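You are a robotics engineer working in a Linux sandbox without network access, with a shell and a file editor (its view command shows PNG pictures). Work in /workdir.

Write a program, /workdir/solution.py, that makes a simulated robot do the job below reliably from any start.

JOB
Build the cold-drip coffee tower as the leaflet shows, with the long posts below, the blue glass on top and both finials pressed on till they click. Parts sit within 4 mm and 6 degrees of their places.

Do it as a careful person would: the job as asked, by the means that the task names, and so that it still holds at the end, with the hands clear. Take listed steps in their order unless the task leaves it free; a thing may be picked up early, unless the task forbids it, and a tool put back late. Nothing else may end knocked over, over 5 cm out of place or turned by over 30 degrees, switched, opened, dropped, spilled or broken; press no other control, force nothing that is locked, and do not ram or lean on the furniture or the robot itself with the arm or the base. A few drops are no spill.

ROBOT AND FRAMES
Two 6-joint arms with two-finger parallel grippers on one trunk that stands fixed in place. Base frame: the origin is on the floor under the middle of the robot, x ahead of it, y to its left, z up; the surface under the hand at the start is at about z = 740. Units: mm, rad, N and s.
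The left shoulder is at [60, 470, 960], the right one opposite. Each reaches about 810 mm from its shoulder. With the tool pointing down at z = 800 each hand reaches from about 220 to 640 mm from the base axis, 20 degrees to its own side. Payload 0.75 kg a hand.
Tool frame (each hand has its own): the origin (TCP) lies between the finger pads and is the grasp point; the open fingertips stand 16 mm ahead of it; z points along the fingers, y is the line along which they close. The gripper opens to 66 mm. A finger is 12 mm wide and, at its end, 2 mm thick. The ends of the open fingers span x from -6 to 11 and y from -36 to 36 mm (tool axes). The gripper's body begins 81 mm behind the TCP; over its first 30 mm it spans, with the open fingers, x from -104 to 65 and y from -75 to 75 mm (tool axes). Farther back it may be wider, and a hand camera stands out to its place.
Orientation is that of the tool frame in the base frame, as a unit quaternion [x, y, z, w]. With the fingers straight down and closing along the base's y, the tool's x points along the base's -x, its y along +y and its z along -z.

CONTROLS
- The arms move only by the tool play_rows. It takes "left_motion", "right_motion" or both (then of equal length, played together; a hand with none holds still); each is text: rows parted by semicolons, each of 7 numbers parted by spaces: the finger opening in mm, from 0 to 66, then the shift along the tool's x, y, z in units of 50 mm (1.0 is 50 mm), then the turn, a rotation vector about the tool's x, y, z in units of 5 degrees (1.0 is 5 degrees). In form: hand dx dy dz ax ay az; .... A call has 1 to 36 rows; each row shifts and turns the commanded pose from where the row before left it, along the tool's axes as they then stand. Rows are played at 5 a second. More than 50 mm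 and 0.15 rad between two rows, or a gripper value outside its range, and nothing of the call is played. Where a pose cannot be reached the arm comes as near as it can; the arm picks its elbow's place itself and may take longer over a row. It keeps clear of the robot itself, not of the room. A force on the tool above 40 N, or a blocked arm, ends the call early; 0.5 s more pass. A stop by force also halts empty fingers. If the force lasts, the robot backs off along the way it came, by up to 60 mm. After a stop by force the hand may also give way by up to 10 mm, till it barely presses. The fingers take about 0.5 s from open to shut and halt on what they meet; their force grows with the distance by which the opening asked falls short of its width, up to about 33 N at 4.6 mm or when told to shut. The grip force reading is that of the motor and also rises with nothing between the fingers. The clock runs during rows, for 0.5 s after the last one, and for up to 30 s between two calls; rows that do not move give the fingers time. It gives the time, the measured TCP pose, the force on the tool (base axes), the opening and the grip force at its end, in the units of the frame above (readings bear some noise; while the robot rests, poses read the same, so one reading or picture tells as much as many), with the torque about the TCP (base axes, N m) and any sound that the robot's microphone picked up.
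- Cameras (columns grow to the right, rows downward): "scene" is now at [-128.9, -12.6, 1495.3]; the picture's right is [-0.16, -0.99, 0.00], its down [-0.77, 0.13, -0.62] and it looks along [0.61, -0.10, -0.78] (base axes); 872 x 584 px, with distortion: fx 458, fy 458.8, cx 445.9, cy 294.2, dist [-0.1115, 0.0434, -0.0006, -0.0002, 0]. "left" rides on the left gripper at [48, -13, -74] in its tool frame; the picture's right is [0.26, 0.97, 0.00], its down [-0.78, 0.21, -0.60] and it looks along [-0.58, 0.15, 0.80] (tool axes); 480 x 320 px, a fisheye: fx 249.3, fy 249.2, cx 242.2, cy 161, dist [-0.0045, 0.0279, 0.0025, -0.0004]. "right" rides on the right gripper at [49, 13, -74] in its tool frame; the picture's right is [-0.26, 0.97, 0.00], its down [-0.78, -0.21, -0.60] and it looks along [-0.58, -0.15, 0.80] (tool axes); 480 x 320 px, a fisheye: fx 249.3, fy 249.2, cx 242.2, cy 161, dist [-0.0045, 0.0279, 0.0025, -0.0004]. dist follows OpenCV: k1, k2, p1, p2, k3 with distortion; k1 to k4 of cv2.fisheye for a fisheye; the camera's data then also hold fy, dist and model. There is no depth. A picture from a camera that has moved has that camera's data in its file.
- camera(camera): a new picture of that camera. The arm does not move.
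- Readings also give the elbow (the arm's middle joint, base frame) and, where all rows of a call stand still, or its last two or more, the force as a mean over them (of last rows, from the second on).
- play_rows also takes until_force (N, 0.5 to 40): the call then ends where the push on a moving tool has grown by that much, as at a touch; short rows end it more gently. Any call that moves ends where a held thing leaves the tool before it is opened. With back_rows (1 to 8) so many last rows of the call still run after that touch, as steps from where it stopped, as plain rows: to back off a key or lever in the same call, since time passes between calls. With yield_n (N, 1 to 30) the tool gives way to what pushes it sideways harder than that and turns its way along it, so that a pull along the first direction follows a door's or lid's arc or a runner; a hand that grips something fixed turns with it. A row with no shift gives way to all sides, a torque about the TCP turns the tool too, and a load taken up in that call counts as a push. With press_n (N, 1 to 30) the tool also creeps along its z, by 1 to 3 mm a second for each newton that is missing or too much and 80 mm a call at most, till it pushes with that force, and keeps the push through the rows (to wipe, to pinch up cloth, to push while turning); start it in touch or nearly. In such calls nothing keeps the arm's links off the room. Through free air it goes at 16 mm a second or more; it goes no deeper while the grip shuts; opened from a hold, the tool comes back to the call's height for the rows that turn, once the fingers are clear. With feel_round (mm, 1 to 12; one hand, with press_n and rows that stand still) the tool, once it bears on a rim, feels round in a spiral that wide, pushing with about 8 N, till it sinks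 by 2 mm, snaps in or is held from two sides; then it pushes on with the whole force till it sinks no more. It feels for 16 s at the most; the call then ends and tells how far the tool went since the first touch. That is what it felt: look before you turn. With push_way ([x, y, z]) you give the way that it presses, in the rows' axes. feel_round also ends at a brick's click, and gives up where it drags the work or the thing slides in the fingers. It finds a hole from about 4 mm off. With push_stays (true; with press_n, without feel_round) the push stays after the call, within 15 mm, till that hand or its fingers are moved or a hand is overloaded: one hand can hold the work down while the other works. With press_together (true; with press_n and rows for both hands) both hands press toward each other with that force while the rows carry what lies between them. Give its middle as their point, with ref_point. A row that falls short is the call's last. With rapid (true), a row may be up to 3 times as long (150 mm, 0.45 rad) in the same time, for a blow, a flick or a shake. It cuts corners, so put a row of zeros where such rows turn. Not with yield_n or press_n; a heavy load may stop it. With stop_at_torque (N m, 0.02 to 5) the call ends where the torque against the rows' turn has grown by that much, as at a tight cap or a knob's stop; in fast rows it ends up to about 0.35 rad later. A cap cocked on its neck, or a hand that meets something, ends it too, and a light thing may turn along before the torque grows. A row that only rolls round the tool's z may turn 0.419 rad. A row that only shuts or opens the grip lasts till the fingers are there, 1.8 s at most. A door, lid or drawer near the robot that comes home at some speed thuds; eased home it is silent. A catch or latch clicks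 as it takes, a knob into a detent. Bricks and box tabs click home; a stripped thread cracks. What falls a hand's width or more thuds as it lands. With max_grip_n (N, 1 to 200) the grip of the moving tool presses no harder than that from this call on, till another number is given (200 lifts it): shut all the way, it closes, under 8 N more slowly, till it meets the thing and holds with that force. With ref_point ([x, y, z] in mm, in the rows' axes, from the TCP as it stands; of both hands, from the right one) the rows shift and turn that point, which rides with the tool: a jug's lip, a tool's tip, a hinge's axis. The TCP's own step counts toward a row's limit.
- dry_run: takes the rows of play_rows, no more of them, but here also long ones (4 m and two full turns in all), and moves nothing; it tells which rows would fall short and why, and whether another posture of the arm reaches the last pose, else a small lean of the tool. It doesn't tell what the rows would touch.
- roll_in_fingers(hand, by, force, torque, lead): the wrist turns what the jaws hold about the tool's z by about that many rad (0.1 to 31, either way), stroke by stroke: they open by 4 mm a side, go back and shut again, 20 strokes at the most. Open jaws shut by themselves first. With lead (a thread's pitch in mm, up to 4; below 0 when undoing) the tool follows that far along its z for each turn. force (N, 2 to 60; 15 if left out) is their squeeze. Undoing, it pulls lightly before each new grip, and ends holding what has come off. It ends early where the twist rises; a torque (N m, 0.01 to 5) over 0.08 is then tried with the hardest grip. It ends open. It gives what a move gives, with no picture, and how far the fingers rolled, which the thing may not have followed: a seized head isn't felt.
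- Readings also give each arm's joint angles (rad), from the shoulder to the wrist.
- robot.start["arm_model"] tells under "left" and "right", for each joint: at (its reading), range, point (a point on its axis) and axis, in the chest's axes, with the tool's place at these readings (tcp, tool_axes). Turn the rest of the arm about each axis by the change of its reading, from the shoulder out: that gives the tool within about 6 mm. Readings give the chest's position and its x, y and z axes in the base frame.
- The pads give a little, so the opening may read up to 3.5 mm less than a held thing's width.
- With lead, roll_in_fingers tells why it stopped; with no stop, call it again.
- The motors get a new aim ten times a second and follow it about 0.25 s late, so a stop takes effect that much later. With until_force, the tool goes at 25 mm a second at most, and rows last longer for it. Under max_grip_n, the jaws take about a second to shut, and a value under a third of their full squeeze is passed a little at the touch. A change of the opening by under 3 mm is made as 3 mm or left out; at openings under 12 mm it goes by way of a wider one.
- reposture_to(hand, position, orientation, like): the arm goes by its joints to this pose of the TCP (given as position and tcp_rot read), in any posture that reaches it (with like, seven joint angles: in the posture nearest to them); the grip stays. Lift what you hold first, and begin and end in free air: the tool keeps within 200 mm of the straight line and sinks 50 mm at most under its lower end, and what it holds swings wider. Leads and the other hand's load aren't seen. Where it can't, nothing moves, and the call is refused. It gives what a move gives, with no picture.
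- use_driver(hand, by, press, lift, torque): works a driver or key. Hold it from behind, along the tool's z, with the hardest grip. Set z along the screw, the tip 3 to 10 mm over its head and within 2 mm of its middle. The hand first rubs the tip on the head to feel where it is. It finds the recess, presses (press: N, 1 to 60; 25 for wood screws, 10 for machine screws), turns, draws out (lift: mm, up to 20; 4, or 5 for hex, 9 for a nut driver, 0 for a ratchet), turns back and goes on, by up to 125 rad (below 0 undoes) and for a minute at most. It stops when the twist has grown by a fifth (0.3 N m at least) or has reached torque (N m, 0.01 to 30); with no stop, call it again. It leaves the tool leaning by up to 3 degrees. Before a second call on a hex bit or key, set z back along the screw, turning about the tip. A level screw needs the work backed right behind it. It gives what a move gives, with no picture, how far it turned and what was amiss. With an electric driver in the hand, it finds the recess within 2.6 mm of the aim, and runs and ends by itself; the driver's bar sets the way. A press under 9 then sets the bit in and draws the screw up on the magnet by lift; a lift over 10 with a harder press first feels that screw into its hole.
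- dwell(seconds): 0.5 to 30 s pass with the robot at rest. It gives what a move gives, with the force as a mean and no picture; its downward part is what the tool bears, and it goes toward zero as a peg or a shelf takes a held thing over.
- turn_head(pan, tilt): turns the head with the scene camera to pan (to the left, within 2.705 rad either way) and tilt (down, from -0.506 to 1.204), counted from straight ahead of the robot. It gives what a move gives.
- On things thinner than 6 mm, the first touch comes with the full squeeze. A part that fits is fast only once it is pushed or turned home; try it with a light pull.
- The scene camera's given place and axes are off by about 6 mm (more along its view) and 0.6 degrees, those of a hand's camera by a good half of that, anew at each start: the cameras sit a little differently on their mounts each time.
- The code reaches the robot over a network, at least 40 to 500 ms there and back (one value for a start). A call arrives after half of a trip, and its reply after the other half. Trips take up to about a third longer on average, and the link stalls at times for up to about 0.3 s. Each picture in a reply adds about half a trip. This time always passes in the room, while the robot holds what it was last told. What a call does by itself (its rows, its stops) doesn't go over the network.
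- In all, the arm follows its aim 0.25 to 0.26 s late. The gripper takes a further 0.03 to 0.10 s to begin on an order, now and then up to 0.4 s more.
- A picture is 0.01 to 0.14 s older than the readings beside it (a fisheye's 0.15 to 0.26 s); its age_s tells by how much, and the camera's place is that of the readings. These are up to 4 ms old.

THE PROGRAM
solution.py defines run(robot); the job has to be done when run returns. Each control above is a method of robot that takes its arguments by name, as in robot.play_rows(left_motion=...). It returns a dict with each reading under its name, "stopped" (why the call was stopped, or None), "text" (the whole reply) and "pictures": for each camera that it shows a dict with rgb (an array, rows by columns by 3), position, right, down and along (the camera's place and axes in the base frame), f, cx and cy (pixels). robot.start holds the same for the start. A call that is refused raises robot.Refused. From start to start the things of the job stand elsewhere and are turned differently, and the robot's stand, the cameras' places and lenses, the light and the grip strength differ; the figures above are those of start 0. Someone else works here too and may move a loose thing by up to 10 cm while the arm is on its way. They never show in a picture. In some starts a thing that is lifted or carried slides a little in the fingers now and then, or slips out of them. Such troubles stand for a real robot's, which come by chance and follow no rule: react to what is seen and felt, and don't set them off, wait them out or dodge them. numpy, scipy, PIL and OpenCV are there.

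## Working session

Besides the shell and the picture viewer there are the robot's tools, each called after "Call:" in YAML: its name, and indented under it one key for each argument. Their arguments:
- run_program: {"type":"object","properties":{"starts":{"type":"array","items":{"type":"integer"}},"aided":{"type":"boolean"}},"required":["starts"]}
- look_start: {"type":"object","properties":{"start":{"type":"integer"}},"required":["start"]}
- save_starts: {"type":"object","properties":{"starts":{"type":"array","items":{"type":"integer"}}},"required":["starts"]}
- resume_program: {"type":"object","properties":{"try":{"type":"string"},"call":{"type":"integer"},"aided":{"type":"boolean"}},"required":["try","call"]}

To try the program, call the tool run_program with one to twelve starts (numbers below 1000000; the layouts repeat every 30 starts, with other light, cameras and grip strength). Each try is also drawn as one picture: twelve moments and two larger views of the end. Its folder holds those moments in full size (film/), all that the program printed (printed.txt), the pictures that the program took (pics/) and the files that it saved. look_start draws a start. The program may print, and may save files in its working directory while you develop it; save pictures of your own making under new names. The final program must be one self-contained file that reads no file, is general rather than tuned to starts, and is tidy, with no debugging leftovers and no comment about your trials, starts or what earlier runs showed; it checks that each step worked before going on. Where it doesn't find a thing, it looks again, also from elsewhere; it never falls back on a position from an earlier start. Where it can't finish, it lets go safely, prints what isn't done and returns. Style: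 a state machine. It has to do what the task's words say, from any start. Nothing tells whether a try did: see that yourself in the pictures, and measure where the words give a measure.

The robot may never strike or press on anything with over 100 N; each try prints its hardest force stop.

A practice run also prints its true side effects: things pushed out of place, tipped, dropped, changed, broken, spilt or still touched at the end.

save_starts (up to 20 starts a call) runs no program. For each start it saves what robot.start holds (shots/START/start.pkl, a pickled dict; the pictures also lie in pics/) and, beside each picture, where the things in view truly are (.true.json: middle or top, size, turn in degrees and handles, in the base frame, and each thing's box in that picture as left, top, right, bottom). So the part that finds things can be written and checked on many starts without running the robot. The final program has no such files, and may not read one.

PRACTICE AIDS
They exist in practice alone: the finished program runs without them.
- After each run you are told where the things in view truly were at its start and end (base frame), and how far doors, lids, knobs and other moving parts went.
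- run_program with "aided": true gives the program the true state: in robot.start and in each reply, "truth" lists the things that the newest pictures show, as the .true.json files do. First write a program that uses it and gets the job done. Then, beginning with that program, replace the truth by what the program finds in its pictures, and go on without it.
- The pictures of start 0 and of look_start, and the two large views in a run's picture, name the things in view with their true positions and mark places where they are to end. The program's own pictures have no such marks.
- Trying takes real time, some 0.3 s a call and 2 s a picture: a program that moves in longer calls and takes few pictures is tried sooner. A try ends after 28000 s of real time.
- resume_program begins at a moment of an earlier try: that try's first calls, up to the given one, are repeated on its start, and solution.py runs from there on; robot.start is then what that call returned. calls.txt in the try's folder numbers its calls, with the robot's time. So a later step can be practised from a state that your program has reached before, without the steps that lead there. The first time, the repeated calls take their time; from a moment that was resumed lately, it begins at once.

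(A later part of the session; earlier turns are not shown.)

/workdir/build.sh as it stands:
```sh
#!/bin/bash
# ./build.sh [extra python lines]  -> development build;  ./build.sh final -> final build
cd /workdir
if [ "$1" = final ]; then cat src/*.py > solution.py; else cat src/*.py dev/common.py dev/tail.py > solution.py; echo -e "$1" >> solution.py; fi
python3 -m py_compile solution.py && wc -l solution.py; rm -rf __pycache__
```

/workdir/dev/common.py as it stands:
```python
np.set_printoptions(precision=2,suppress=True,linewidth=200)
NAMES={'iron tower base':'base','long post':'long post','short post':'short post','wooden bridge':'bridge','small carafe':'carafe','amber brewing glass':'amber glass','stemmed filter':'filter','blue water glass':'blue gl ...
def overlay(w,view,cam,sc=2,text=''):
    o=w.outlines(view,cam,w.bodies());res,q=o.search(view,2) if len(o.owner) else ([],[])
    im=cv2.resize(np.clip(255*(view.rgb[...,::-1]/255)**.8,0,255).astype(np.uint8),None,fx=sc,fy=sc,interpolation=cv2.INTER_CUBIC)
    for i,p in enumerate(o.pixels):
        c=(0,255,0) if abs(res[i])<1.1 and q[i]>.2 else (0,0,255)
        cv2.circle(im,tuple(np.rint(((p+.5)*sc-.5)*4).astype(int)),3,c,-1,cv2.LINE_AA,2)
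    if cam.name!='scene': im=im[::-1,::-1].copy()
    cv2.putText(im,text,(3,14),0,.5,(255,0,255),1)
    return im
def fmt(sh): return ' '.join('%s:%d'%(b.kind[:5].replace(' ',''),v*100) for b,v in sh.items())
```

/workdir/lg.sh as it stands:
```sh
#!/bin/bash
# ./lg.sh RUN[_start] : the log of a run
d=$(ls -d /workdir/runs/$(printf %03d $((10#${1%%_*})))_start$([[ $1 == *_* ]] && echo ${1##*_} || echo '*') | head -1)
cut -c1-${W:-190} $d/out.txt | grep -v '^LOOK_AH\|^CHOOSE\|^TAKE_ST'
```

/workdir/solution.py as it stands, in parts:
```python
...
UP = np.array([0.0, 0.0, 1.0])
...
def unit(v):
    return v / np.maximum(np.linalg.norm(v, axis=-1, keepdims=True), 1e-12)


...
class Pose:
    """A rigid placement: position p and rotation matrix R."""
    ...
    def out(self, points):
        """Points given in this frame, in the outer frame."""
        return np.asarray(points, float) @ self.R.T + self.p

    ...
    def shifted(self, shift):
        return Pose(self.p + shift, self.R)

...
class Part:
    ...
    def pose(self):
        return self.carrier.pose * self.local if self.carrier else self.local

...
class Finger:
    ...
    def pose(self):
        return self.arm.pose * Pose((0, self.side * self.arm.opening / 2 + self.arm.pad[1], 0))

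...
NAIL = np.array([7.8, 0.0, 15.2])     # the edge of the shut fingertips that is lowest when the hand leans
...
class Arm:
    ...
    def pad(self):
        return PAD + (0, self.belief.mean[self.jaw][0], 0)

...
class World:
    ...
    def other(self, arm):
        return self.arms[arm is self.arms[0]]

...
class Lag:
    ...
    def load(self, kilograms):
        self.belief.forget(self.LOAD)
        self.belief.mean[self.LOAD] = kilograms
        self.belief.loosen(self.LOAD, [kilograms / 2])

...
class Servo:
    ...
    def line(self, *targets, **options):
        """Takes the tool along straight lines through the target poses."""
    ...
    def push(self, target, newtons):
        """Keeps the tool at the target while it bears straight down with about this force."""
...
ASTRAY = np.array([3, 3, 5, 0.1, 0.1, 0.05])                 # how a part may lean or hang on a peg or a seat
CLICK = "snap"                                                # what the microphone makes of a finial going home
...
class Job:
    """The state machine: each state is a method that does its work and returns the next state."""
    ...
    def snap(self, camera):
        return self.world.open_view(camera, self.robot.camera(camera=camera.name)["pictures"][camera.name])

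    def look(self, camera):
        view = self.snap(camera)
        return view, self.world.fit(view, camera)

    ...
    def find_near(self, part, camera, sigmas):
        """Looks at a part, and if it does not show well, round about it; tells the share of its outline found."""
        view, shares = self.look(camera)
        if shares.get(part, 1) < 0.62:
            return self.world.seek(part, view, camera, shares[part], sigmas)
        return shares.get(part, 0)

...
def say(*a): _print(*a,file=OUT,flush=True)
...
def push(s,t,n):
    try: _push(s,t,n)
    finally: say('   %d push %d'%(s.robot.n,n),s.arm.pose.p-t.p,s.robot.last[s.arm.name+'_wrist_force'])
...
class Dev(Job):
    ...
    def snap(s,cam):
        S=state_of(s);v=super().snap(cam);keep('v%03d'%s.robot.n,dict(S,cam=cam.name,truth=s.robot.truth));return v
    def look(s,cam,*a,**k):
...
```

View /workdir/pics/a.png

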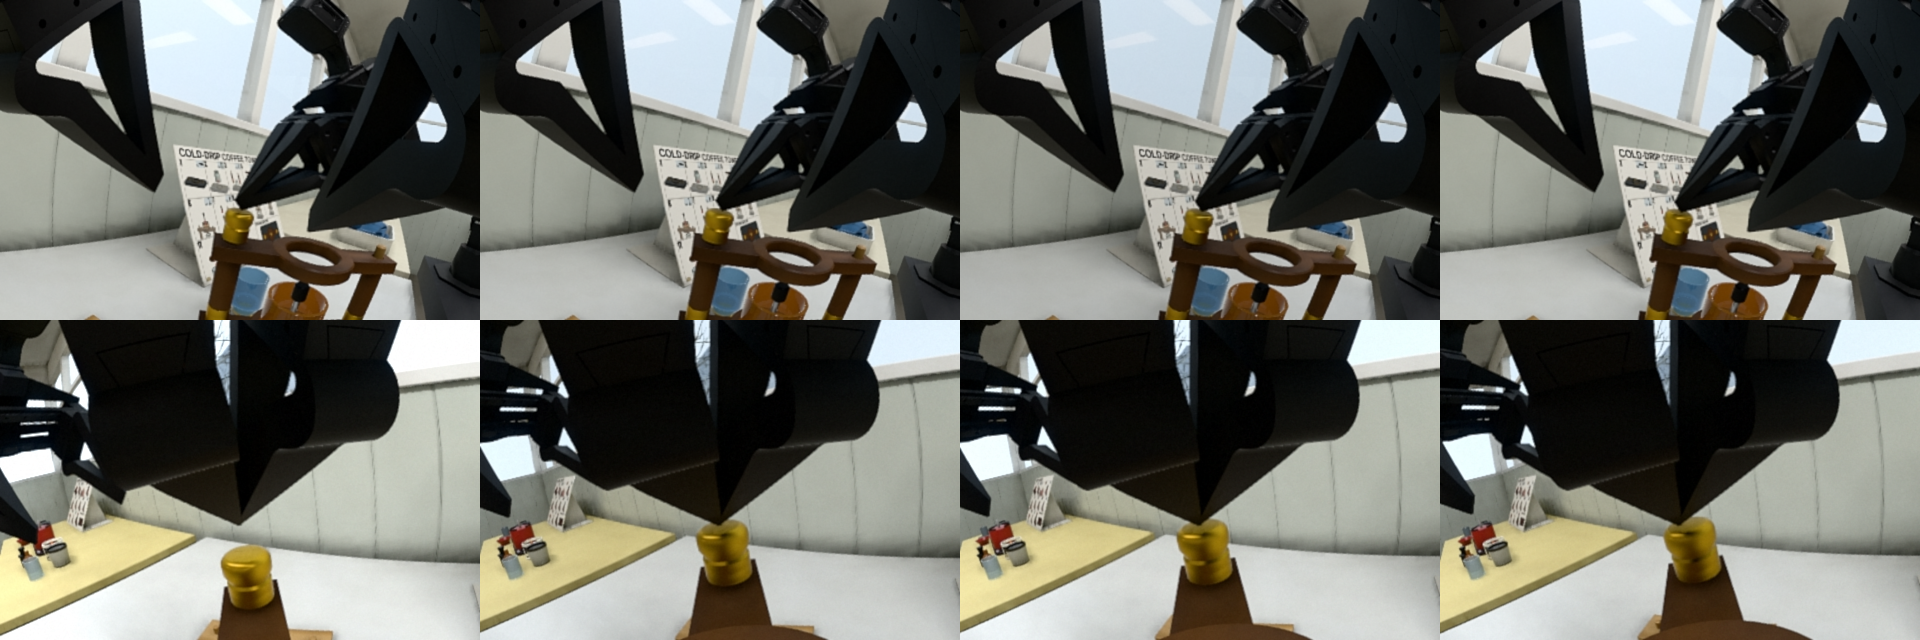

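```bash
cd /workdir; cat > /tmp/m.py <<'EOF'
import cv2,numpy as np,sys
d='runs/022_start5/pics/'
rows=[]
for names,box in ((['334_left','337_left','340_left','343_left'],(205,180)),(['335_right','338_right','341_right','344_right'],(212,180))):
    r=[]
    for n in names:
        im=cv2.imread(d+n+'.png')[::-1,::-1]
        x,y=box
        c=im[y:y+96,x:x+72]
        c=(255*(c/255.)**.7).astype(np.uint8)
        r.append(cv2.resize(c,None,fx=6,fy=6,interpolation=cv2.INTER_CUBIC))
    rows.append(np.hstack(r))
cv2.imwrite('pics/a.png',np.vstack(rows))
EOF
python3 /tmp/m.py
```

```text
(no output)
```

View /workdir/pics/a.png

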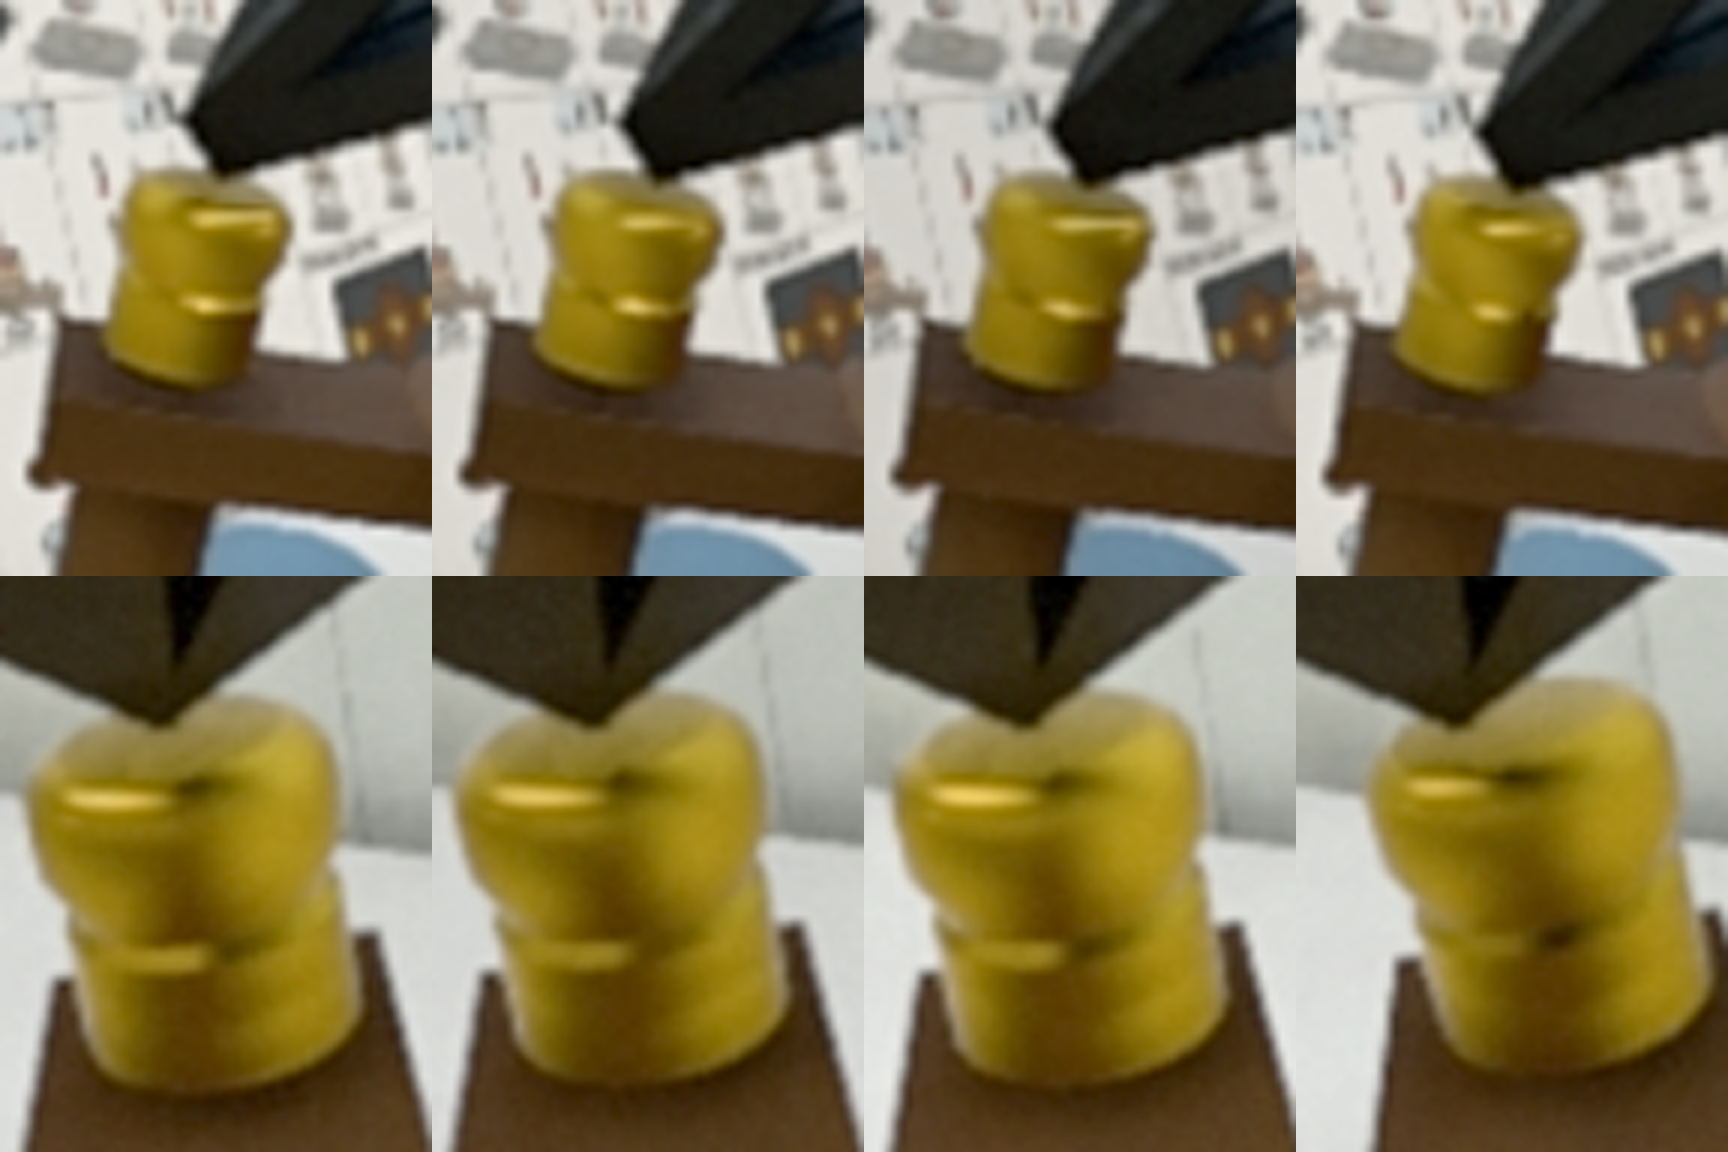

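```bash
cd /workdir; cat > dev/x_press.py <<'EOF'

RESUME=('021_start5','s283_press')
import json
Q=json.load(open('/workdir/dev/queue.json'));V=Q.pop(0);json.dump(Q,open('/workdir/dev/queue.json','w'))
def press(s):
    part,arm,servo=s.part,s.arm,s.servos[s.arm]
    say('VARIANT',V)
    axes=arm.pose.R;drift=np.zeros(3)
    fwd=unit(axes[:,2]*(1,1,0));left=np.cross(UP,fwd)
    s.find_near(part,arm.camera,ASTRAY)
    servo.grip=V['open']
    for rise in (14,1):
        touch=Pose(part.pose.out(part.shape.high*UP)-axes@(NAIL+(0,arm.pad[1]*V.get('pad',0),0))+V['x']*fwd+V['y']*left,axes)
        servo.line(touch.shifted(rise*UP),stride=2+.7*rise,learn=rise>1,still=2)
        if rise>1: s.look(arm.camera)
    say('pad',arm.pad)
    for n,dx,dy in V['steps']:
        t=touch.shifted(dx*fwd+dy*left)
        servo.push(t.shifted(-drift),n)
        drift+=.6*(arm.pose.p-t.p)*(1,1,0)
        s.snap(arm.camera)
        if V.get('both'): s.snap(s.world.other(arm).camera)
        e=arm.pose.p-touch.p
        say('   at',n,dx,dy,'tip fwd %.1f left %.1f z %.1f w %.1f'%(e@fwd,e@left,e[2],arm.opening),[(u['name'][:5],u['centre'],u['tilt']) for u in s.robot.truth if u['centre'][2]>940])
        if e[2]<-6 or CLICK in servo.heard: break
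    return None
Job.press=press
EOF
./build.sh ""; cat dev/x_press.py >> solution.py
cat > dev/queue.json <<'EOF'
[{"open":0,"x":0,"y":-1.5,"steps":[[8,0,0],[13,0,0],[13,0,3],[13,0,5],[13,0,0],[13,0,-3],[13,0,-5],[13,0,0],[13,4,0],[13,-4,0],[13,0,0],[21,0,0],[26,0,0],[31,0,0],[36,0,0]]},
 {"open":8,"x":0,"y":0,"both":1,"steps":[[8,0,0],[15,0,0],[21,0,0],[26,0,0],[31,0,0],[36,0,0],[41,0,0]]}]
EOF
```

```text
2218 solution.py
```

Call:
resume_program:
  try: "021_start5"
  call: 283
  aided: true

```text
start 5: the program ran to its end; ended at 599 s after 22 calls; force stops 0; side effects: tower finial1 is still touched; picture: runs/023_start5/film.png
truly, at the start (base frame, mm): iron tower base middle [395.0, -21.0, 759.0], turned 38.0 degrees; long post middle [560.0, 210.0, 817.0], turned -73.0 degrees; short post middle [590.0, 115.0, 797.0], turned -73.0 degrees; wooden bridge middle [265.0, 199.0, 746.0], turned -77.0 degrees; long post middle [575.0, 162.0, 817.0], turned -73.0 degrees; short post middle [604.0, 67.0, 797.0], turned -73.0 degrees; wooden bridge middle [385.0, 245.0, 746.0], turned -99.0 degrees; small carafe middle [339.0, -453.0, 778.0], turned 122.0 degrees; amber brewing glass middle [409.0, -291.0, 769.0], turned -44.0 degrees; stemmed filter middle [299.0, -304.0, 774.0], turned 169.0 degrees; blue water glass middle [517.0, -177.0, 780.0], turned 174.0 degrees; wooden lid middle [236.0, -181.0, 755.0], turned -50.0 degrees; brass finial middle [235.0, 39.0, 752.0], turned 99.0 degrees; brass finial middle [569.0, -16.0, 752.0], turned 87.0 degrees; peg board middle [582.0, 139.0, 752.0], turned -73.0 degrees
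truly, at the end (base frame, mm): iron tower base middle [395.0, -21.0, 759.0], turned 38.0 degrees; long post middle [341.0, -63.0, 827.0], turned -118.0 degrees; short post middle [446.0, 24.0, 924.0], turned -82.0 degrees; wooden bridge middle [395.0, -20.0, 871.0], turned -141.0 degrees; long post middle [448.0, 22.0, 827.0], turned -94.0 degrees; short post middle [340.0, -62.0, 924.0], turned -105.0 degrees; wooden bridge middle [393.0, -17.0, 955.0], turned -140.0 degrees; small carafe middle [396.0, -20.0, 798.0], turned 172.0 degrees; amber brewing glass middle [394.0, -19.0, 886.0], turned -18.0 degrees; stemmed filter middle [395.0, -19.0, 895.0], turned -176.0 degrees; blue water glass middle [517.0, -177.0, 780.0], turned 174.0 degrees; wooden lid middle [236.0, -181.0, 755.0], turned -50.0 degrees; brass finial middle [235.0, 39.0, 752.0], turned 99.0 degrees; brass finial middle [444.0, 27.0, 974.0], turned 74.0 degrees; peg board middle [581.0, 139.0, 752.0], turned -73.0 degrees
```

Call:
resume_program:
  try: "021_start5"
  call: 283
  aided: true

```text
start 5: the program ran to its end; ended at 593 s after 19 calls; force stops 0; side effects: tower finial1 is still touched; picture: runs/024_start5/film.png
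truly, at the start (base frame, mm): iron tower base middle [395.0, -21.0, 759.0], turned 38.0 degrees; long post middle [560.0, 210.0, 817.0], turned -73.0 degrees; short post middle [590.0, 115.0, 797.0], turned -73.0 degrees; wooden bridge middle [265.0, 199.0, 746.0], turned -77.0 degrees; long post middle [575.0, 162.0, 817.0], turned -73.0 degrees; short post middle [604.0, 67.0, 797.0], turned -73.0 degrees; wooden bridge middle [385.0, 245.0, 746.0], turned -99.0 degrees; small carafe middle [339.0, -453.0, 778.0], turned 122.0 degrees; amber brewing glass middle [409.0, -291.0, 769.0], turned -44.0 degrees; stemmed filter middle [299.0, -304.0, 774.0], turned 169.0 degrees; blue water glass middle [517.0, -177.0, 780.0], turned 174.0 degrees; wooden lid middle [236.0, -181.0, 755.0], turned -50.0 degrees; brass finial middle [235.0, 39.0, 752.0], turned 99.0 degrees; brass finial middle [569.0, -16.0, 752.0], turned 87.0 degrees; peg board middle [582.0, 139.0, 752.0], turned -73.0 degrees
truly, at the end (base frame, mm): iron tower base middle [395.0, -21.0, 759.0], turned 38.0 degrees; long post middle [342.0, -63.0, 827.0], turned -119.0 degrees; short post middle [449.0, 21.0, 924.0], turned -82.0 degrees; wooden bridge middle [396.0, -20.0, 871.0], turned -142.0 degrees; long post middle [449.0, 21.0, 827.0], turned -94.0 degrees; short post middle [341.0, -63.0, 924.0], turned -105.0 degrees; wooden bridge middle [395.0, -20.0, 955.0], turned -142.0 degrees; small carafe middle [396.0, -20.0, 798.0], turned 172.0 degrees; amber brewing glass middle [395.0, -20.0, 886.0], turned -18.0 degrees; stemmed filter middle [395.0, -19.0, 895.0], turned -176.0 degrees; blue water glass middle [517.0, -177.0, 780.0], turned 174.0 degrees; wooden lid middle [236.0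, -181.0, 755.0], turned -50.0 degrees; brass finial middle [235.0, 39.0, 752.0], turned 99.0 degrees; brass finial middle [448.0, 20.0, 973.0], turned 77.0 degrees; peg board middle [581.0, 139.0, 752.0], turned -73.0 degrees
```

```bash
cd /workdir; for r in 23 24; do ./lg.sh ${r}_5 | cut -c1-230; done
```

```text
PRESS [9] call 283 t 0 real 4 
VARIANT {'open': 0, 'x': 0, 'y': -1.5, 'steps': [[8, 0, 0], [13, 0, 0], [13, 0, 3], [13, 0, 5], [13, 0, 0], [13, 0, -3], [13, 0, -5], [13, 0, 0], [13, 4, 0], [13, -4, 0], [13, 0, 0], [21, 0,
   284 look R finia 88 | err [-3.3  4.9  0.2] tilt 0 | mean 94 of 6 
   285 570s mv R to [ 443.   21. 1016.] err [ 0.6  0.  -0.2] dq [ 0  2 -2 -4  0 -2] F [-6 -8 -2] w 0.0 g 24
   286 look R finia 83 | err [-3.5  4.8  0.2] tilt 0 | mean 95 of 5 
   287 574s mv R to [ 443.   21. 1003.] err [ 0.7 -0.2  0.5] dq [ 0 -1  2 -6 -4  8] F [2 3 5] w 0.0 g 24
pad [2.5 0.6 6. ]
   288 push 8 [ 0.4 -0.4  1.3] [-2.2, -3.3, 11.0]
   at 8 0 0 tip fwd 0.2 left -0.5 z 1.2 w 0.0 [('woode', [395.0, -20.0, 954.0], 0), ('brass', [449.0, 21.0, 974.0], 0)]
   290 push 13 [0.6 0.1 1.1] [-0.8, -1.4, 13.2]
   at 13 0 0 tip fwd 0.9 left 0.2 z 1.1 w 0.0 [('woode', [395.0, -20.0, 954.0], 0), ('brass', [449.0, 21.0, 974.0], 0)]
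   292 push 13 [ 2.  -0.9  1.3] [-1.5, -1.3, 13.1]
   at 13 0 3 tip fwd 0.5 left 1.2 z 1.2 w 0.0 [('woode', [395.0, -20.0, 954.0], 0), ('brass', [449.0, 21.0, 974.0], 0)]
   294 push 13 [1.  0.  1.3] [3.4, 4.5, 15.8]
   at 13 0 5 tip fwd 0.3 left 5.9 z 1.2 w 0.0 [('woode', [395.0, -20.0, 954.0], 0), ('brass', [449.0, 21.0, 974.0], 1)]
   296 push 13 [-4.5  4.1  0.6] [0.4, 2.8, 14.6]
   at 13 0 0 tip fwd -0.3 left 6.9 z 0.7 w 0.0 [('woode', [396.0, -20.0, 954.0], 0), ('brass', [448.0, 21.0, 974.0], 7)]
   298 push 13 [-6.3  4.6  0.6] [-3.0, -1.8, 13.5]
   at 13 0 -3 tip fwd -0.5 left 1.5 z 0.8 w 0.0 [('woode', [399.0, -23.0, 955.0], 2), ('brass', [452.0, 17.0, 974.0], 5)]
   300 push 13 [-7.1  4.9  0.9] [-3.4, -3.4, 12.8]
   at 13 0 -5 tip fwd -0.7 left -3.0 z 0.9 w 0.0 [('woode', [401.0, -25.0, 955.0], 2), ('brass', [455.0, 15.0, 974.0], 2)]
   302 push 13 [-2.4  0.7  1.4] [-0.7, -1.1, 13.8]
   at 13 0 0 tip fwd -0.2 left -5.3 z 1.2 w 0.0 [('woode', [401.0, -26.0, 955.0], 2), ('brass', [455.0, 14.0, 974.0], 2)]
   304 push 13 [  0.7  -5.1 -19.1] [0.8, 0.6, 0.8]
   at 13 4 0 tip fwd 1.2 left -7.4 z -19.7 w 0.0 [('woode', [393.0, -17.0, 955.0], 4), ('brass', [444.0, 27.0, 974.0], 4)]
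END real 193 /workdir/runs/023_start5 True
PRESS [9] call 283 t 0 real 2 
VARIANT {'open': 8, 'x': 0, 'y': 0, 'both': 1, 'steps': [[8, 0, 0], [15, 0, 0], [21, 0, 0], [26, 0, 0], [31, 0, 0], [36, 0, 0], [41, 0, 0]]}
   284 look R finia 88 | err [-3.3  4.9  0.2] tilt 0 | mean 94 of 6 
   285 570s mv R to [ 442.   22. 1016.] err [ 0.2  0.5 -0. ] dq [ 1  2 -3 -3  1 -2] F [-6 -8 -2] w 8.5 g 0
   286 look R finia 85 | err [-3.4  4.8  0.2] tilt 0 | mean 97 of 6 
   287 574s mv R to [ 442.   22. 1003.] err [0.  0.2 0.7] dq [ 1 -1 -1 -3  0  9] F [0 1 3] w 8.5 g 0
pad [2.5 0.6 6. ]
   288 push 8 [0.4 0.6 1.4] [2.0, 2.1, 11.7]
   at 8 0 0 tip fwd 1.0 left 0.0 z 1.2 w 8.5 [('woode', [395.0, -20.0, 954.0], 0), ('brass', [449.0, 21.0, 974.0], 0)]
   291 push 15 [-0.1  0.6  1.2] [-1.6, -3.1, 15.8]
   at 15 0 0 tip fwd 0.2 left 0.9 z 1.1 w 8.5 [('woode', [395.0, -20.0, 954.0], 0), ('brass', [449.0, 21.0, 974.0], 0)]
   294 push 21 [-0.5  1.7  1.3] [-0.4, 0.6, 18.6]
   at 21 0 0 tip fwd 0.7 left 1.3 z 1.0 w 8.5 [('woode', [395.0, -20.0, 954.0], 0), ('brass', [449.0, 21.0, 974.0], 1)]
   297 push 26 [-0.5  2.3  1.1] [5.3, 6.8, 24.7]
   at 26 0 0 tip fwd 0.8 left 1.1 z 0.9 w 8.5 [('woode', [396.0, -20.0, 954.0], 0), ('brass', [449.0, 21.0, 974.0], 1)]
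   extra 300 {'heard': 'snap'}
   300 push 31 [-1.1  2.8 -0.3] [1.9, 3.6, 30.1]
   at 31 0 0 tip fwd -0.3 left 1.2 z 0.0 w 8.5 [('woode', [395.0, -20.0, 955.0], 0), ('brass', [448.0, 20.0, 973.0], 2)]
END real 132 /workdir/runs/024_start5 True
```

```bash
cd /workdir; python3 - <<'EOF'
import json
S=[[8,0,0],[15,0,0],[21,0,0],[26,0,0],[31,0,0],[36,0,0],[41,0,0]]
json.dump([dict(open=8,x=x,y=y,steps=S) for x,y in ((2.5,0),(5.5,0),(-2,0),(2.5,3),(2.5,-4))],open('dev/queue.json','w'))
EOF
```

```text
(no output)
```

Call:
resume_program:
  try: "021_start5"
  call: 283
  aided: true

```text
start 5: the program ran to its end; ended at 591 s after 16 calls; force stops 0; side effects: tower finial1 is still touched; picture: runs/025_start5/film.png
truly, at the start (base frame, mm): iron tower base middle [395.0, -21.0, 759.0], turned 38.0 degrees; long post middle [560.0, 210.0, 817.0], turned -73.0 degrees; short post middle [590.0, 115.0, 797.0], turned -73.0 degrees; wooden bridge middle [265.0, 199.0, 746.0], turned -77.0 degrees; long post middle [575.0, 162.0, 817.0], turned -73.0 degrees; short post middle [604.0, 67.0, 797.0], turned -73.0 degrees; wooden bridge middle [385.0, 245.0, 746.0], turned -99.0 degrees; small carafe middle [339.0, -453.0, 778.0], turned 122.0 degrees; amber brewing glass middle [409.0, -291.0, 769.0], turned -44.0 degrees; stemmed filter middle [299.0, -304.0, 774.0], turned 169.0 degrees; blue water glass middle [517.0, -177.0, 780.0], turned 174.0 degrees; wooden lid middle [236.0, -181.0, 755.0], turned -50.0 degrees; brass finial middle [235.0, 39.0, 752.0], turned 99.0 degrees; brass finial middle [569.0, -16.0, 752.0], turned 87.0 degrees; peg board middle [582.0, 139.0, 752.0], turned -73.0 degrees
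truly, at the end (base frame, mm): iron tower base middle [395.0, -21.0, 759.0], turned 38.0 degrees; long post middle [342.0, -65.0, 828.0], turned -119.0 degrees; short post middle [451.0, 17.0, 924.0], turned -81.0 degrees; wooden bridge middle [397.0, -23.0, 871.0], turned -142.0 degrees; long post middle [449.0, 19.0, 827.0], turned -94.0 degrees; short post middle [344.0, -67.0, 924.0], turned -105.0 degrees; wooden bridge middle [398.0, -25.0, 955.0], turned -142.0 degrees; small carafe middle [396.0, -20.0, 798.0], turned 172.0 degrees; amber brewing glass middle [397.0, -23.0, 886.0], turned -18.0 degrees; stemmed filter middle [397.0, -22.0, 895.0], turned -176.0 degrees; blue water glass middle [517.0, -177.0, 780.0], turned 174.0 degrees; wooden lid middle [236.0, -181.0, 755.0], turned -50.0 degrees; brass finial middle [235.0, 39.0, 752.0], turned 99.0 degrees; brass finial middle [452.0, 15.0, 973.0], turned 76.0 degrees; peg board middle [581.0, 139.0, 752.0], turned -73.0 degrees
```

Call:
resume_program:
  try: "021_start5"
  call: 283
  aided: true

```text
start 5: the program ran to its end; ended at 593 s after 18 calls; force stops 0; side effects: tower finial1 is still touched; picture: runs/026_start5/film.png
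truly, at the start (base frame, mm): iron tower base middle [395.0, -21.0, 759.0], turned 38.0 degrees; long post middle [560.0, 210.0, 817.0], turned -73.0 degrees; short post middle [590.0, 115.0, 797.0], turned -73.0 degrees; wooden bridge middle [265.0, 199.0, 746.0], turned -77.0 degrees; long post middle [575.0, 162.0, 817.0], turned -73.0 degrees; short post middle [604.0, 67.0, 797.0], turned -73.0 degrees; wooden bridge middle [385.0, 245.0, 746.0], turned -99.0 degrees; small carafe middle [339.0, -453.0, 778.0], turned 122.0 degrees; amber brewing glass middle [409.0, -291.0, 769.0], turned -44.0 degrees; stemmed filter middle [299.0, -304.0, 774.0], turned 169.0 degrees; blue water glass middle [517.0, -177.0, 780.0], turned 174.0 degrees; wooden lid middle [236.0, -181.0, 755.0], turned -50.0 degrees; brass finial middle [235.0, 39.0, 752.0], turned 99.0 degrees; brass finial middle [569.0, -16.0, 752.0], turned 87.0 degrees; peg board middle [582.0, 139.0, 752.0], turned -73.0 degrees
truly, at the end (base frame, mm): iron tower base middle [395.0, -21.0, 759.0], turned 38.0 degrees; long post middle [341.0, -64.0, 828.0], turned -119.0 degrees; short post middle [444.0, 16.0, 924.0], turned -80.0 degrees; wooden bridge middle [394.0, -22.0, 871.0], turned -142.0 degrees; long post middle [448.0, 19.0, 827.0], turned -94.0 degrees; short post middle [337.0, -67.0, 925.0], turned -110.0 degrees; wooden bridge middle [388.0, -28.0, 956.0], turned -143.0 degrees; small carafe middle [396.0, -20.0, 798.0], turned 172.0 degrees; amber brewing glass middle [394.0, -24.0, 886.0], turned -17.0 degrees; stemmed filter middle [394.0, -22.0, 895.0], turned -176.0 degrees; blue water glass middle [517.0, -177.0, 780.0], turned 174.0 degrees; wooden lid middle [236.0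, -181.0, 755.0], turned -50.0 degrees; brass finial middle [235.0, 39.0, 752.0], turned 99.0 degrees; brass finial middle [441.0, 13.0, 974.0], turned 72.0 degrees; peg board middle [581.0, 139.0, 752.0], turned -73.0 degrees
```

Call:
resume_program:
  try: "021_start5"
  call: 283
  aided: true

```text
start 5: the program ran to its end; ended at 593 s after 18 calls; force stops 0; side effects: tower finial1 is still touched; picture: runs/027_start5/film.png
truly, at the start (base frame, mm): iron tower base middle [395.0, -21.0, 759.0], turned 38.0 degrees; long post middle [560.0, 210.0, 817.0], turned -73.0 degrees; short post middle [590.0, 115.0, 797.0], turned -73.0 degrees; wooden bridge middle [265.0, 199.0, 746.0], turned -77.0 degrees; long post middle [575.0, 162.0, 817.0], turned -73.0 degrees; short post middle [604.0, 67.0, 797.0], turned -73.0 degrees; wooden bridge middle [385.0, 245.0, 746.0], turned -99.0 degrees; small carafe middle [339.0, -453.0, 778.0], turned 122.0 degrees; amber brewing glass middle [409.0, -291.0, 769.0], turned -44.0 degrees; stemmed filter middle [299.0, -304.0, 774.0], turned 169.0 degrees; blue water glass middle [517.0, -177.0, 780.0], turned 174.0 degrees; wooden lid middle [236.0, -181.0, 755.0], turned -50.0 degrees; brass finial middle [235.0, 39.0, 752.0], turned 99.0 degrees; brass finial middle [569.0, -16.0, 752.0], turned 87.0 degrees; peg board middle [582.0, 139.0, 752.0], turned -73.0 degrees
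truly, at the end (base frame, mm): iron tower base middle [395.0, -21.0, 759.0], turned 38.0 degrees; long post middle [342.0, -63.0, 827.0], turned -119.0 degrees; short post middle [449.0, 21.0, 924.0], turned -82.0 degrees; wooden bridge middle [396.0, -20.0, 871.0], turned -142.0 degrees; long post middle [449.0, 21.0, 827.0], turned -94.0 degrees; short post middle [342.0, -63.0, 924.0], turned -105.0 degrees; wooden bridge middle [396.0, -21.0, 954.0], turned -142.0 degrees; small carafe middle [396.0, -20.0, 798.0], turned 172.0 degrees; amber brewing glass middle [395.0, -20.0, 886.0], turned -18.0 degrees; stemmed filter middle [395.0, -19.0, 895.0], turned -176.0 degrees; blue water glass middle [517.0, -177.0, 780.0], turned 174.0 degrees; wooden lid middle [236.0, -181.0, 755.0], turned -50.0 degrees; brass finial middle [235.0, 39.0, 752.0], turned 99.0 degrees; brass finial middle [448.0, 20.0, 973.0], turned 77.0 degrees; peg board middle [581.0, 139.0, 752.0], turned -73.0 degrees
```

Call:
resume_program:
  try: "021_start5"
  call: 283
  aided: true

```text
start 5: the program ran to its end; ended at 588 s after 14 calls; force stops 0; side effects: tower finial1 is still touched; picture: runs/028_start5/film.png
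truly, at the start (base frame, mm): iron tower base middle [395.0, -21.0, 759.0], turned 38.0 degrees; long post middle [560.0, 210.0, 817.0], turned -73.0 degrees; short post middle [590.0, 115.0, 797.0], turned -73.0 degrees; wooden bridge middle [265.0, 199.0, 746.0], turned -77.0 degrees; long post middle [575.0, 162.0, 817.0], turned -73.0 degrees; short post middle [604.0, 67.0, 797.0], turned -73.0 degrees; wooden bridge middle [385.0, 245.0, 746.0], turned -99.0 degrees; small carafe middle [339.0, -453.0, 778.0], turned 122.0 degrees; amber brewing glass middle [409.0, -291.0, 769.0], turned -44.0 degrees; stemmed filter middle [299.0, -304.0, 774.0], turned 169.0 degrees; blue water glass middle [517.0, -177.0, 780.0], turned 174.0 degrees; wooden lid middle [236.0, -181.0, 755.0], turned -50.0 degrees; brass finial middle [235.0, 39.0, 752.0], turned 99.0 degrees; brass finial middle [569.0, -16.0, 752.0], turned 87.0 degrees; peg board middle [582.0, 139.0, 752.0], turned -73.0 degrees
truly, at the end (base frame, mm): iron tower base middle [395.0, -21.0, 759.0], turned 38.0 degrees; long post middle [342.0, -63.0, 827.0], turned -119.0 degrees; short post middle [449.0, 20.0, 924.0], turned -82.0 degrees; wooden bridge middle [396.0, -21.0, 871.0], turned -142.0 degrees; long post middle [449.0, 21.0, 827.0], turned -94.0 degrees; short post middle [342.0, -63.0, 924.0], turned -105.0 degrees; wooden bridge middle [396.0, -21.0, 954.0], turned -142.0 degrees; small carafe middle [396.0, -20.0, 798.0], turned 172.0 degrees; amber brewing glass middle [395.0, -20.0, 886.0], turned -18.0 degrees; stemmed filter middle [395.0, -20.0, 895.0], turned -176.0 degrees; blue water glass middle [517.0, -177.0, 780.0], turned 174.0 degrees; wooden lid middle [236.0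, -181.0, 755.0], turned -50.0 degrees; brass finial middle [235.0, 39.0, 752.0], turned 99.0 degrees; brass finial middle [449.0, 20.0, 972.0], turned 74.0 degrees; peg board middle [581.0, 139.0, 752.0], turned -73.0 degrees
```

Call:
resume_program:
  try: "021_start5"
  call: 283
  aided: true

```text
start 5: the program ran to its end; ended at 585 s after 12 calls; force stops 0; side effects: tower finial1 is still touched; picture: runs/029_start5/film.png
truly, at the start (base frame, mm): iron tower base middle [395.0, -21.0, 759.0], turned 38.0 degrees; long post middle [560.0, 210.0, 817.0], turned -73.0 degrees; short post middle [590.0, 115.0, 797.0], turned -73.0 degrees; wooden bridge middle [265.0, 199.0, 746.0], turned -77.0 degrees; long post middle [575.0, 162.0, 817.0], turned -73.0 degrees; short post middle [604.0, 67.0, 797.0], turned -73.0 degrees; wooden bridge middle [385.0, 245.0, 746.0], turned -99.0 degrees; small carafe middle [339.0, -453.0, 778.0], turned 122.0 degrees; amber brewing glass middle [409.0, -291.0, 769.0], turned -44.0 degrees; stemmed filter middle [299.0, -304.0, 774.0], turned 169.0 degrees; blue water glass middle [517.0, -177.0, 780.0], turned 174.0 degrees; wooden lid middle [236.0, -181.0, 755.0], turned -50.0 degrees; brass finial middle [235.0, 39.0, 752.0], turned 99.0 degrees; brass finial middle [569.0, -16.0, 752.0], turned 87.0 degrees; peg board middle [582.0, 139.0, 752.0], turned -73.0 degrees
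truly, at the end (base frame, mm): iron tower base middle [395.0, -21.0, 759.0], turned 38.0 degrees; long post middle [342.0, -63.0, 827.0], turned -119.0 degrees; short post middle [449.0, 21.0, 924.0], turned -82.0 degrees; wooden bridge middle [396.0, -20.0, 871.0], turned -142.0 degrees; long post middle [449.0, 21.0, 827.0], turned -94.0 degrees; short post middle [342.0, -62.0, 924.0], turned -105.0 degrees; wooden bridge middle [395.0, -20.0, 954.0], turned -142.0 degrees; small carafe middle [396.0, -20.0, 798.0], turned 172.0 degrees; amber brewing glass middle [395.0, -20.0, 886.0], turned -18.0 degrees; stemmed filter middle [395.0, -19.0, 895.0], turned -176.0 degrees; blue water glass middle [517.0, -177.0, 780.0], turned 174.0 degrees; wooden lid middle [236.0, -181.0, 755.0], turned -50.0 degrees; brass finial middle [235.0, 39.0, 752.0], turned 99.0 degrees; brass finial middle [448.0, 22.0, 973.0], turned 76.0 degrees; peg board middle [581.0, 139.0, 752.0], turned -73.0 degrees
```

```bash
cd /workdir; for r in 25 26 27 28 29; do ./lg.sh ${r}_5 | grep -v 'look\|mv\|PRESS\|^pad' | cut -c1-150 | sed 's/steps.*//'; done
```

```text
VARIANT {'open': 8, 'x': 2.5, 'y': 0, '
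   288 push 8 [-0.   0.2  1.4] [-1.3, -2.5, 10.0]
   at 8 0 0 tip fwd 0.4 left 0.1 z 1.3 w 8.5 [('woode', [395.0, -20.0, 954.0], 0), ('brass', [449.0, 21.0, 974.0], 0)]
   290 push 15 [-0.5  0.9  1.2] [1.3, 1.5, 15.4]
   at 15 0 0 tip fwd 0.5 left 1.0 z 1.3 w 8.5 [('woode', [395.0, -20.0, 954.0], 0), ('brass', [449.0, 21.0, 974.0], 1)]
   292 push 21 [-1.5  2.2  1.1] [-2.2, -2.2, 18.5]
   at 21 0 0 tip fwd 0.8 left 2.1 z 1.0 w 8.8 [('woode', [396.0, -20.0, 954.0], 0), ('brass', [450.0, 20.0, 974.0], 1)]
   294 push 26 [-1.4  2.5  0.5] [0.5, 1.4, 21.3]
   at 26 0 0 tip fwd 0.6 left 0.9 z 0.7 w 9.0 [('woode', [396.0, -21.0, 955.0], 1), ('brass', [450.0, 19.0, 973.0], 3)]
   296 push 31 [ 2.  -0.1 -0.2] [2.3, 3.4, 26.5]
   at 31 0 0 tip fwd 0.6 left -4.0 z -0.2 w 9.2 [('woode', [398.0, -25.0, 955.0], 2), ('brass', [452.0, 15.0, 973.0], 6)]
   extra 298 {'heard': 'snap'}
   298 push 36 [ 3.5 -1.3 -0.3] [1.7, 2.6, 28.3]
   at 36 0 0 tip fwd 0.2 left -3.3 z -0.5 w 9.2 [('woode', [398.0, -25.0, 955.0], 2), ('brass', [452.0, 15.0, 973.0], 4)]
END real 110 /workdir/runs/025_start5 True
VARIANT {'open': 8, 'x': 5.5, 'y': 0, '
   288 push 8 [-0.3  0.8  1.1] [-2.7, -4.2, 9.7]
   at 8 0 0 tip fwd 0.7 left 0.6 z 1.3 w 8.8 [('woode', [396.0, -20.0, 955.0], 0), ('brass', [450.0, 20.0, 974.0], 1)]
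   290 push 15 [-0.4  2.   0.8] [0.4, 0.1, 15.6]
   at 15 0 0 tip fwd 1.1 left 1.7 z 0.9 w 8.8 [('woode', [396.0, -20.0, 954.0], 0), ('brass', [449.0, 20.0, 974.0], 2)]
   292 push 21 [0.3 2.2 0. ] [1.1, 2.0, 18.2]
   at 21 0 0 tip fwd 1.0 left -1.0 z -0.4 w 9.0 [('woode', [395.0, -23.0, 955.0], 1), ('brass', [450.0, 18.0, 973.0], 6)]
   294 push 26 [-0.2  1.6 -4.2] [5.3, 7.0, 22.2]
   at 26 0 0 tip fwd -0.2 left -0.1 z -4.2 w 8.8 [('woode', [389.0, -27.0, 956.0], 1), ('brass', [442.0, 13.0, 974.0], 3)]
   296 push 31 [-0.3  1.  -4.3] [1.5, 0.0, 24.3]
   at 31 0 0 tip fwd -1.1 left -0.4 z -4.1 w 8.8 [('woode', [389.0, -28.0, 956.0], 2), ('brass', [442.0, 13.0, 974.0], 3)]
   298 push 36 [-1.3  0.7 -4.3] [0.7, -0.2, 27.3]
   at 36 0 0 tip fwd -1.0 left 0.4 z -4.4 w 8.8 [('woode', [388.0, -28.0, 956.0], 2), ('brass', [441.0, 13.0, 974.0], 3)]
   300 push 41 [-2.5  0.4 -4.4] [-1.9, -1.9, 29.0]
   at 41 0 0 tip fwd -1.2 left 1.0 z -4.4 w 8.8 [('woode', [388.0, -28.0, 956.0], 3), ('brass', [441.0, 13.0, 974.0], 3)]
END real 116 /workdir/runs/026_start5 True
VARIANT {'open': 8, 'x': -2, 'y': 0, '
   288 push 8 [0.1 0.9 1.3] [-1.6, -2.2, 11.7]
   at 8 0 0 tip fwd 0.7 left 0.5 z 1.3 w 8.5 [('woode', [395.0, -20.0, 954.0], 0), ('brass', [449.0, 21.0, 974.0], 1)]
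   290 push 15 [-0.3  2.1  1.3] [2.1, 2.8, 15.8]
   at 15 0 0 tip fwd 1.1 left 1.5 z 1.0 w 8.5 [('woode', [395.0, -20.0, 954.0], 0), ('brass', [449.0, 21.0, 974.0], 1)]
   292 push 21 [-0.4  2.3  0.6] [-3.2, -2.3, 19.2]
   at 21 0 0 tip fwd 0.2 left 0.6 z 0.1 w 8.5 [('woode', [396.0, -20.0, 954.0], 0), ('brass', [449.0, 21.0, 973.0], 5)]
   294 push 26 [-0.5  2.5  0.3] [4.0, 5.7, 25.0]
   at 26 0 0 tip fwd 0.4 left 0.5 z 0.0 w 8.5 [('woode', [396.0, -20.0, 954.0], 0), ('brass', [449.0, 21.0, 973.0], 5)]
   296 push 31 [-0.7  2.7  0.1] [2.0, 3.5, 28.1]
   at 31 0 0 tip fwd 0.4 left 0.5 z 0.2 w 8.5 [('woode', [396.0, -20.0, 954.0], 0), ('brass', [449.0, 20.0, 973.0], 5)]
   298 push 36 [-1.1  2.5 -0.1] [-0.1, 1.9, 29.6]
   at 36 0 0 tip fwd -0.3 left 0.2 z 0.0 w 8.5 [('woode', [396.0, -20.0, 954.0], 0), ('brass', [449.0, 20.0, 973.0], 6)]
   300 push 41 [-1.4  2.4 -0.2] [-1.1, -1.0, 32.9]
   at 41 0 0 tip fwd -0.5 left 0.2 z -0.0 w 8.5 [('woode', [396.0, -20.0, 954.0], 0), ('brass', [449.0, 20.0, 973.0], 6)]
END real 121 /workdir/runs/027_start5 True
VARIANT {'open': 8, 'x': 2.5, 'y': 3, '
   288 push 8 [-0.6  0.7  1.3] [-0.8, -2.5, 9.7]
   at 8 0 0 tip fwd 0.3 left 0.9 z 1.3 w 8.8 [('woode', [395.0, -20.0, 954.0], 0), ('brass', [449.0, 21.0, 974.0], 0)]
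   290 push 15 [-0.8  1.3  1. ] [0.4, -1.1, 14.1]
   at 15 0 0 tip fwd 0.8 left 1.2 z 0.8 w 8.8 [('woode', [395.0, -20.0, 954.0], 0), ('brass', [449.0, 21.0, 974.0], 0)]
   292 push 21 [-0.3  1.4  1. ] [-2.0, -2.2, 18.7]
   at 21 0 0 tip fwd 0.9 left 0.2 z 0.9 w 8.8 [('woode', [396.0, -20.0, 954.0], 0), ('brass', [449.0, 20.0, 974.0], 1)]
   294 push 26 [0.  1.6 0.7] [2.1, 3.0, 21.7]
   at 26 0 0 tip fwd 0.7 left -0.2 z 0.6 w 8.8 [('woode', [396.0, -20.0, 954.0], 0), ('brass', [449.0, 20.0, 973.0], 3)]
   extra 296 {'heard': 'snap'}
   296 push 31 [ 0.5  1.3 -0.6] [1.9, 4.0, 27.1]
   at 31 0 0 tip fwd 0.5 left -0.6 z -0.6 w 9.0 [('woode', [396.0, -21.0, 954.0], 1), ('brass', [449.0, 20.0, 972.0], 1)]
END real 89 /workdir/runs/028_start5 True
VARIANT {'open': 8, 'x': 2.5, 'y': -4, '
   288 push 8 [0.9 0.2 1.3] [2.0, 1.8, 10.7]
   at 8 0 0 tip fwd 0.8 left -0.5 z 1.3 w 8.5 [('woode', [395.0, -20.0, 954.0], 0), ('brass', [449.0, 21.0, 974.0], 0)]
   290 push 15 [0.6 0.5 1.1] [-2.4, -3.6, 13.7]
   at 15 0 0 tip fwd 0.4 left 0.3 z 0.9 w 8.8 [('woode', [395.0, -20.0, 954.0], 0), ('brass', [448.0, 21.0, 974.0], 1)]
   292 push 21 [1.2 0.8 0.9] [-3.3, -3.0, 17.8]
   at 21 0 0 tip fwd 0.9 left -0.3 z 0.8 w 8.8 [('woode', [395.0, -20.0, 954.0], 0), ('brass', [448.0, 21.0, 974.0], 1)]
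   extra 294 {'heard': 'snap'}
   294 push 26 [ 1.4  0.8 -0.1] [1.6, 1.4, 22.7]
   at 26 0 0 tip fwd 0.5 left -0.2 z -0.1 w 8.8 [('woode', [395.0, -20.0, 954.0], 0), ('brass', [448.0, 21.0, 973.0], 0)]
END real 75 /workdir/runs/029_start5 True
```

```bash
cd /workdir; cat >> dev/x_press.py <<'EOF'
if V.get('grip'):
    RESUME=('021_start5','s281_release')
    def release(s):
        part,arm,servo=s.part,s.arm,s.servos[s.arm]
        say('VARIANT',V)
        touch=arm.pose;drift=np.zeros(3);fwd=unit(touch.R[:,2]*(1,1,0));left=np.cross(UP,fwd)
        for n in V['grip']:
            servo.push(touch.shifted(-drift),n)
            drift+=.6*(arm.pose.p-touch.p)*(1,1,0)
            s.snap(arm.camera)
            e=arm.pose.p-touch.p
            say('   at',n,'tip fwd %.1f left %.1f z %.1f w %.1f'%(e@fwd,e@left,e[2],arm.opening),[(u['name'][:5],u['centre'],u['tilt']) for u in s.robot.truth if u['centre'][2]>940])
            if e[2]<-6 or (CLICK in servo.heard and not V.get('on')): break
        return None
    Job.release=release
EOF
./build.sh ""; cat dev/x_press.py >> solution.py; python3 - <<'EOF'
import json
S=[[8,0,0],[15,0,0],[21,0,0],[26,0,0],[31,0,0],[36,0,0],[41,0,0]]
json.dump([dict(open=15,x=1.3,y=0,steps=S),dict(open=18,x=1.3,y=0,steps=S),dict(grip=[8,14,19,23,27,31,35,39],on=1)],open('dev/queue.json','w'))
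EOF
```

```text
2218 solution.py
```

Call:
resume_program:
  try: "021_start5"
  call: 283
  aided: true

```text
start 5: the program ran to its end; ended at 588 s after 14 calls; force stops 0; side effects: tower finial1 is still touched; picture: runs/030_start5/film.png
truly, at the start (base frame, mm): iron tower base middle [395.0, -21.0, 759.0], turned 38.0 degrees; long post middle [560.0, 210.0, 817.0], turned -73.0 degrees; short post middle [590.0, 115.0, 797.0], turned -73.0 degrees; wooden bridge middle [265.0, 199.0, 746.0], turned -77.0 degrees; long post middle [575.0, 162.0, 817.0], turned -73.0 degrees; short post middle [604.0, 67.0, 797.0], turned -73.0 degrees; wooden bridge middle [385.0, 245.0, 746.0], turned -99.0 degrees; small carafe middle [339.0, -453.0, 778.0], turned 122.0 degrees; amber brewing glass middle [409.0, -291.0, 769.0], turned -44.0 degrees; stemmed filter middle [299.0, -304.0, 774.0], turned 169.0 degrees; blue water glass middle [517.0, -177.0, 780.0], turned 174.0 degrees; wooden lid middle [236.0, -181.0, 755.0], turned -50.0 degrees; brass finial middle [235.0, 39.0, 752.0], turned 99.0 degrees; brass finial middle [569.0, -16.0, 752.0], turned 87.0 degrees; peg board middle [582.0, 139.0, 752.0], turned -73.0 degrees
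truly, at the end (base frame, mm): iron tower base middle [395.0, -21.0, 759.0], turned 38.0 degrees; long post middle [342.0, -63.0, 827.0], turned -119.0 degrees; short post middle [449.0, 21.0, 924.0], turned -82.0 degrees; wooden bridge middle [396.0, -20.0, 871.0], turned -142.0 degrees; long post middle [449.0, 21.0, 827.0], turned -94.0 degrees; short post middle [342.0, -63.0, 924.0], turned -105.0 degrees; wooden bridge middle [395.0, -20.0, 954.0], turned -142.0 degrees; small carafe middle [396.0, -20.0, 798.0], turned 172.0 degrees; amber brewing glass middle [395.0, -20.0, 886.0], turned -18.0 degrees; stemmed filter middle [395.0, -19.0, 895.0], turned -176.0 degrees; blue water glass middle [517.0, -177.0, 780.0], turned 174.0 degrees; wooden lid middle [236.0, -181.0, 755.0], turned -50.0 degrees; brass finial middle [235.0, 39.0, 752.0], turned 99.0 degrees; brass finial middle [449.0, 21.0, 973.0], turned 77.0 degrees; peg board middle [581.0, 139.0, 752.0], turned -73.0 degrees
```

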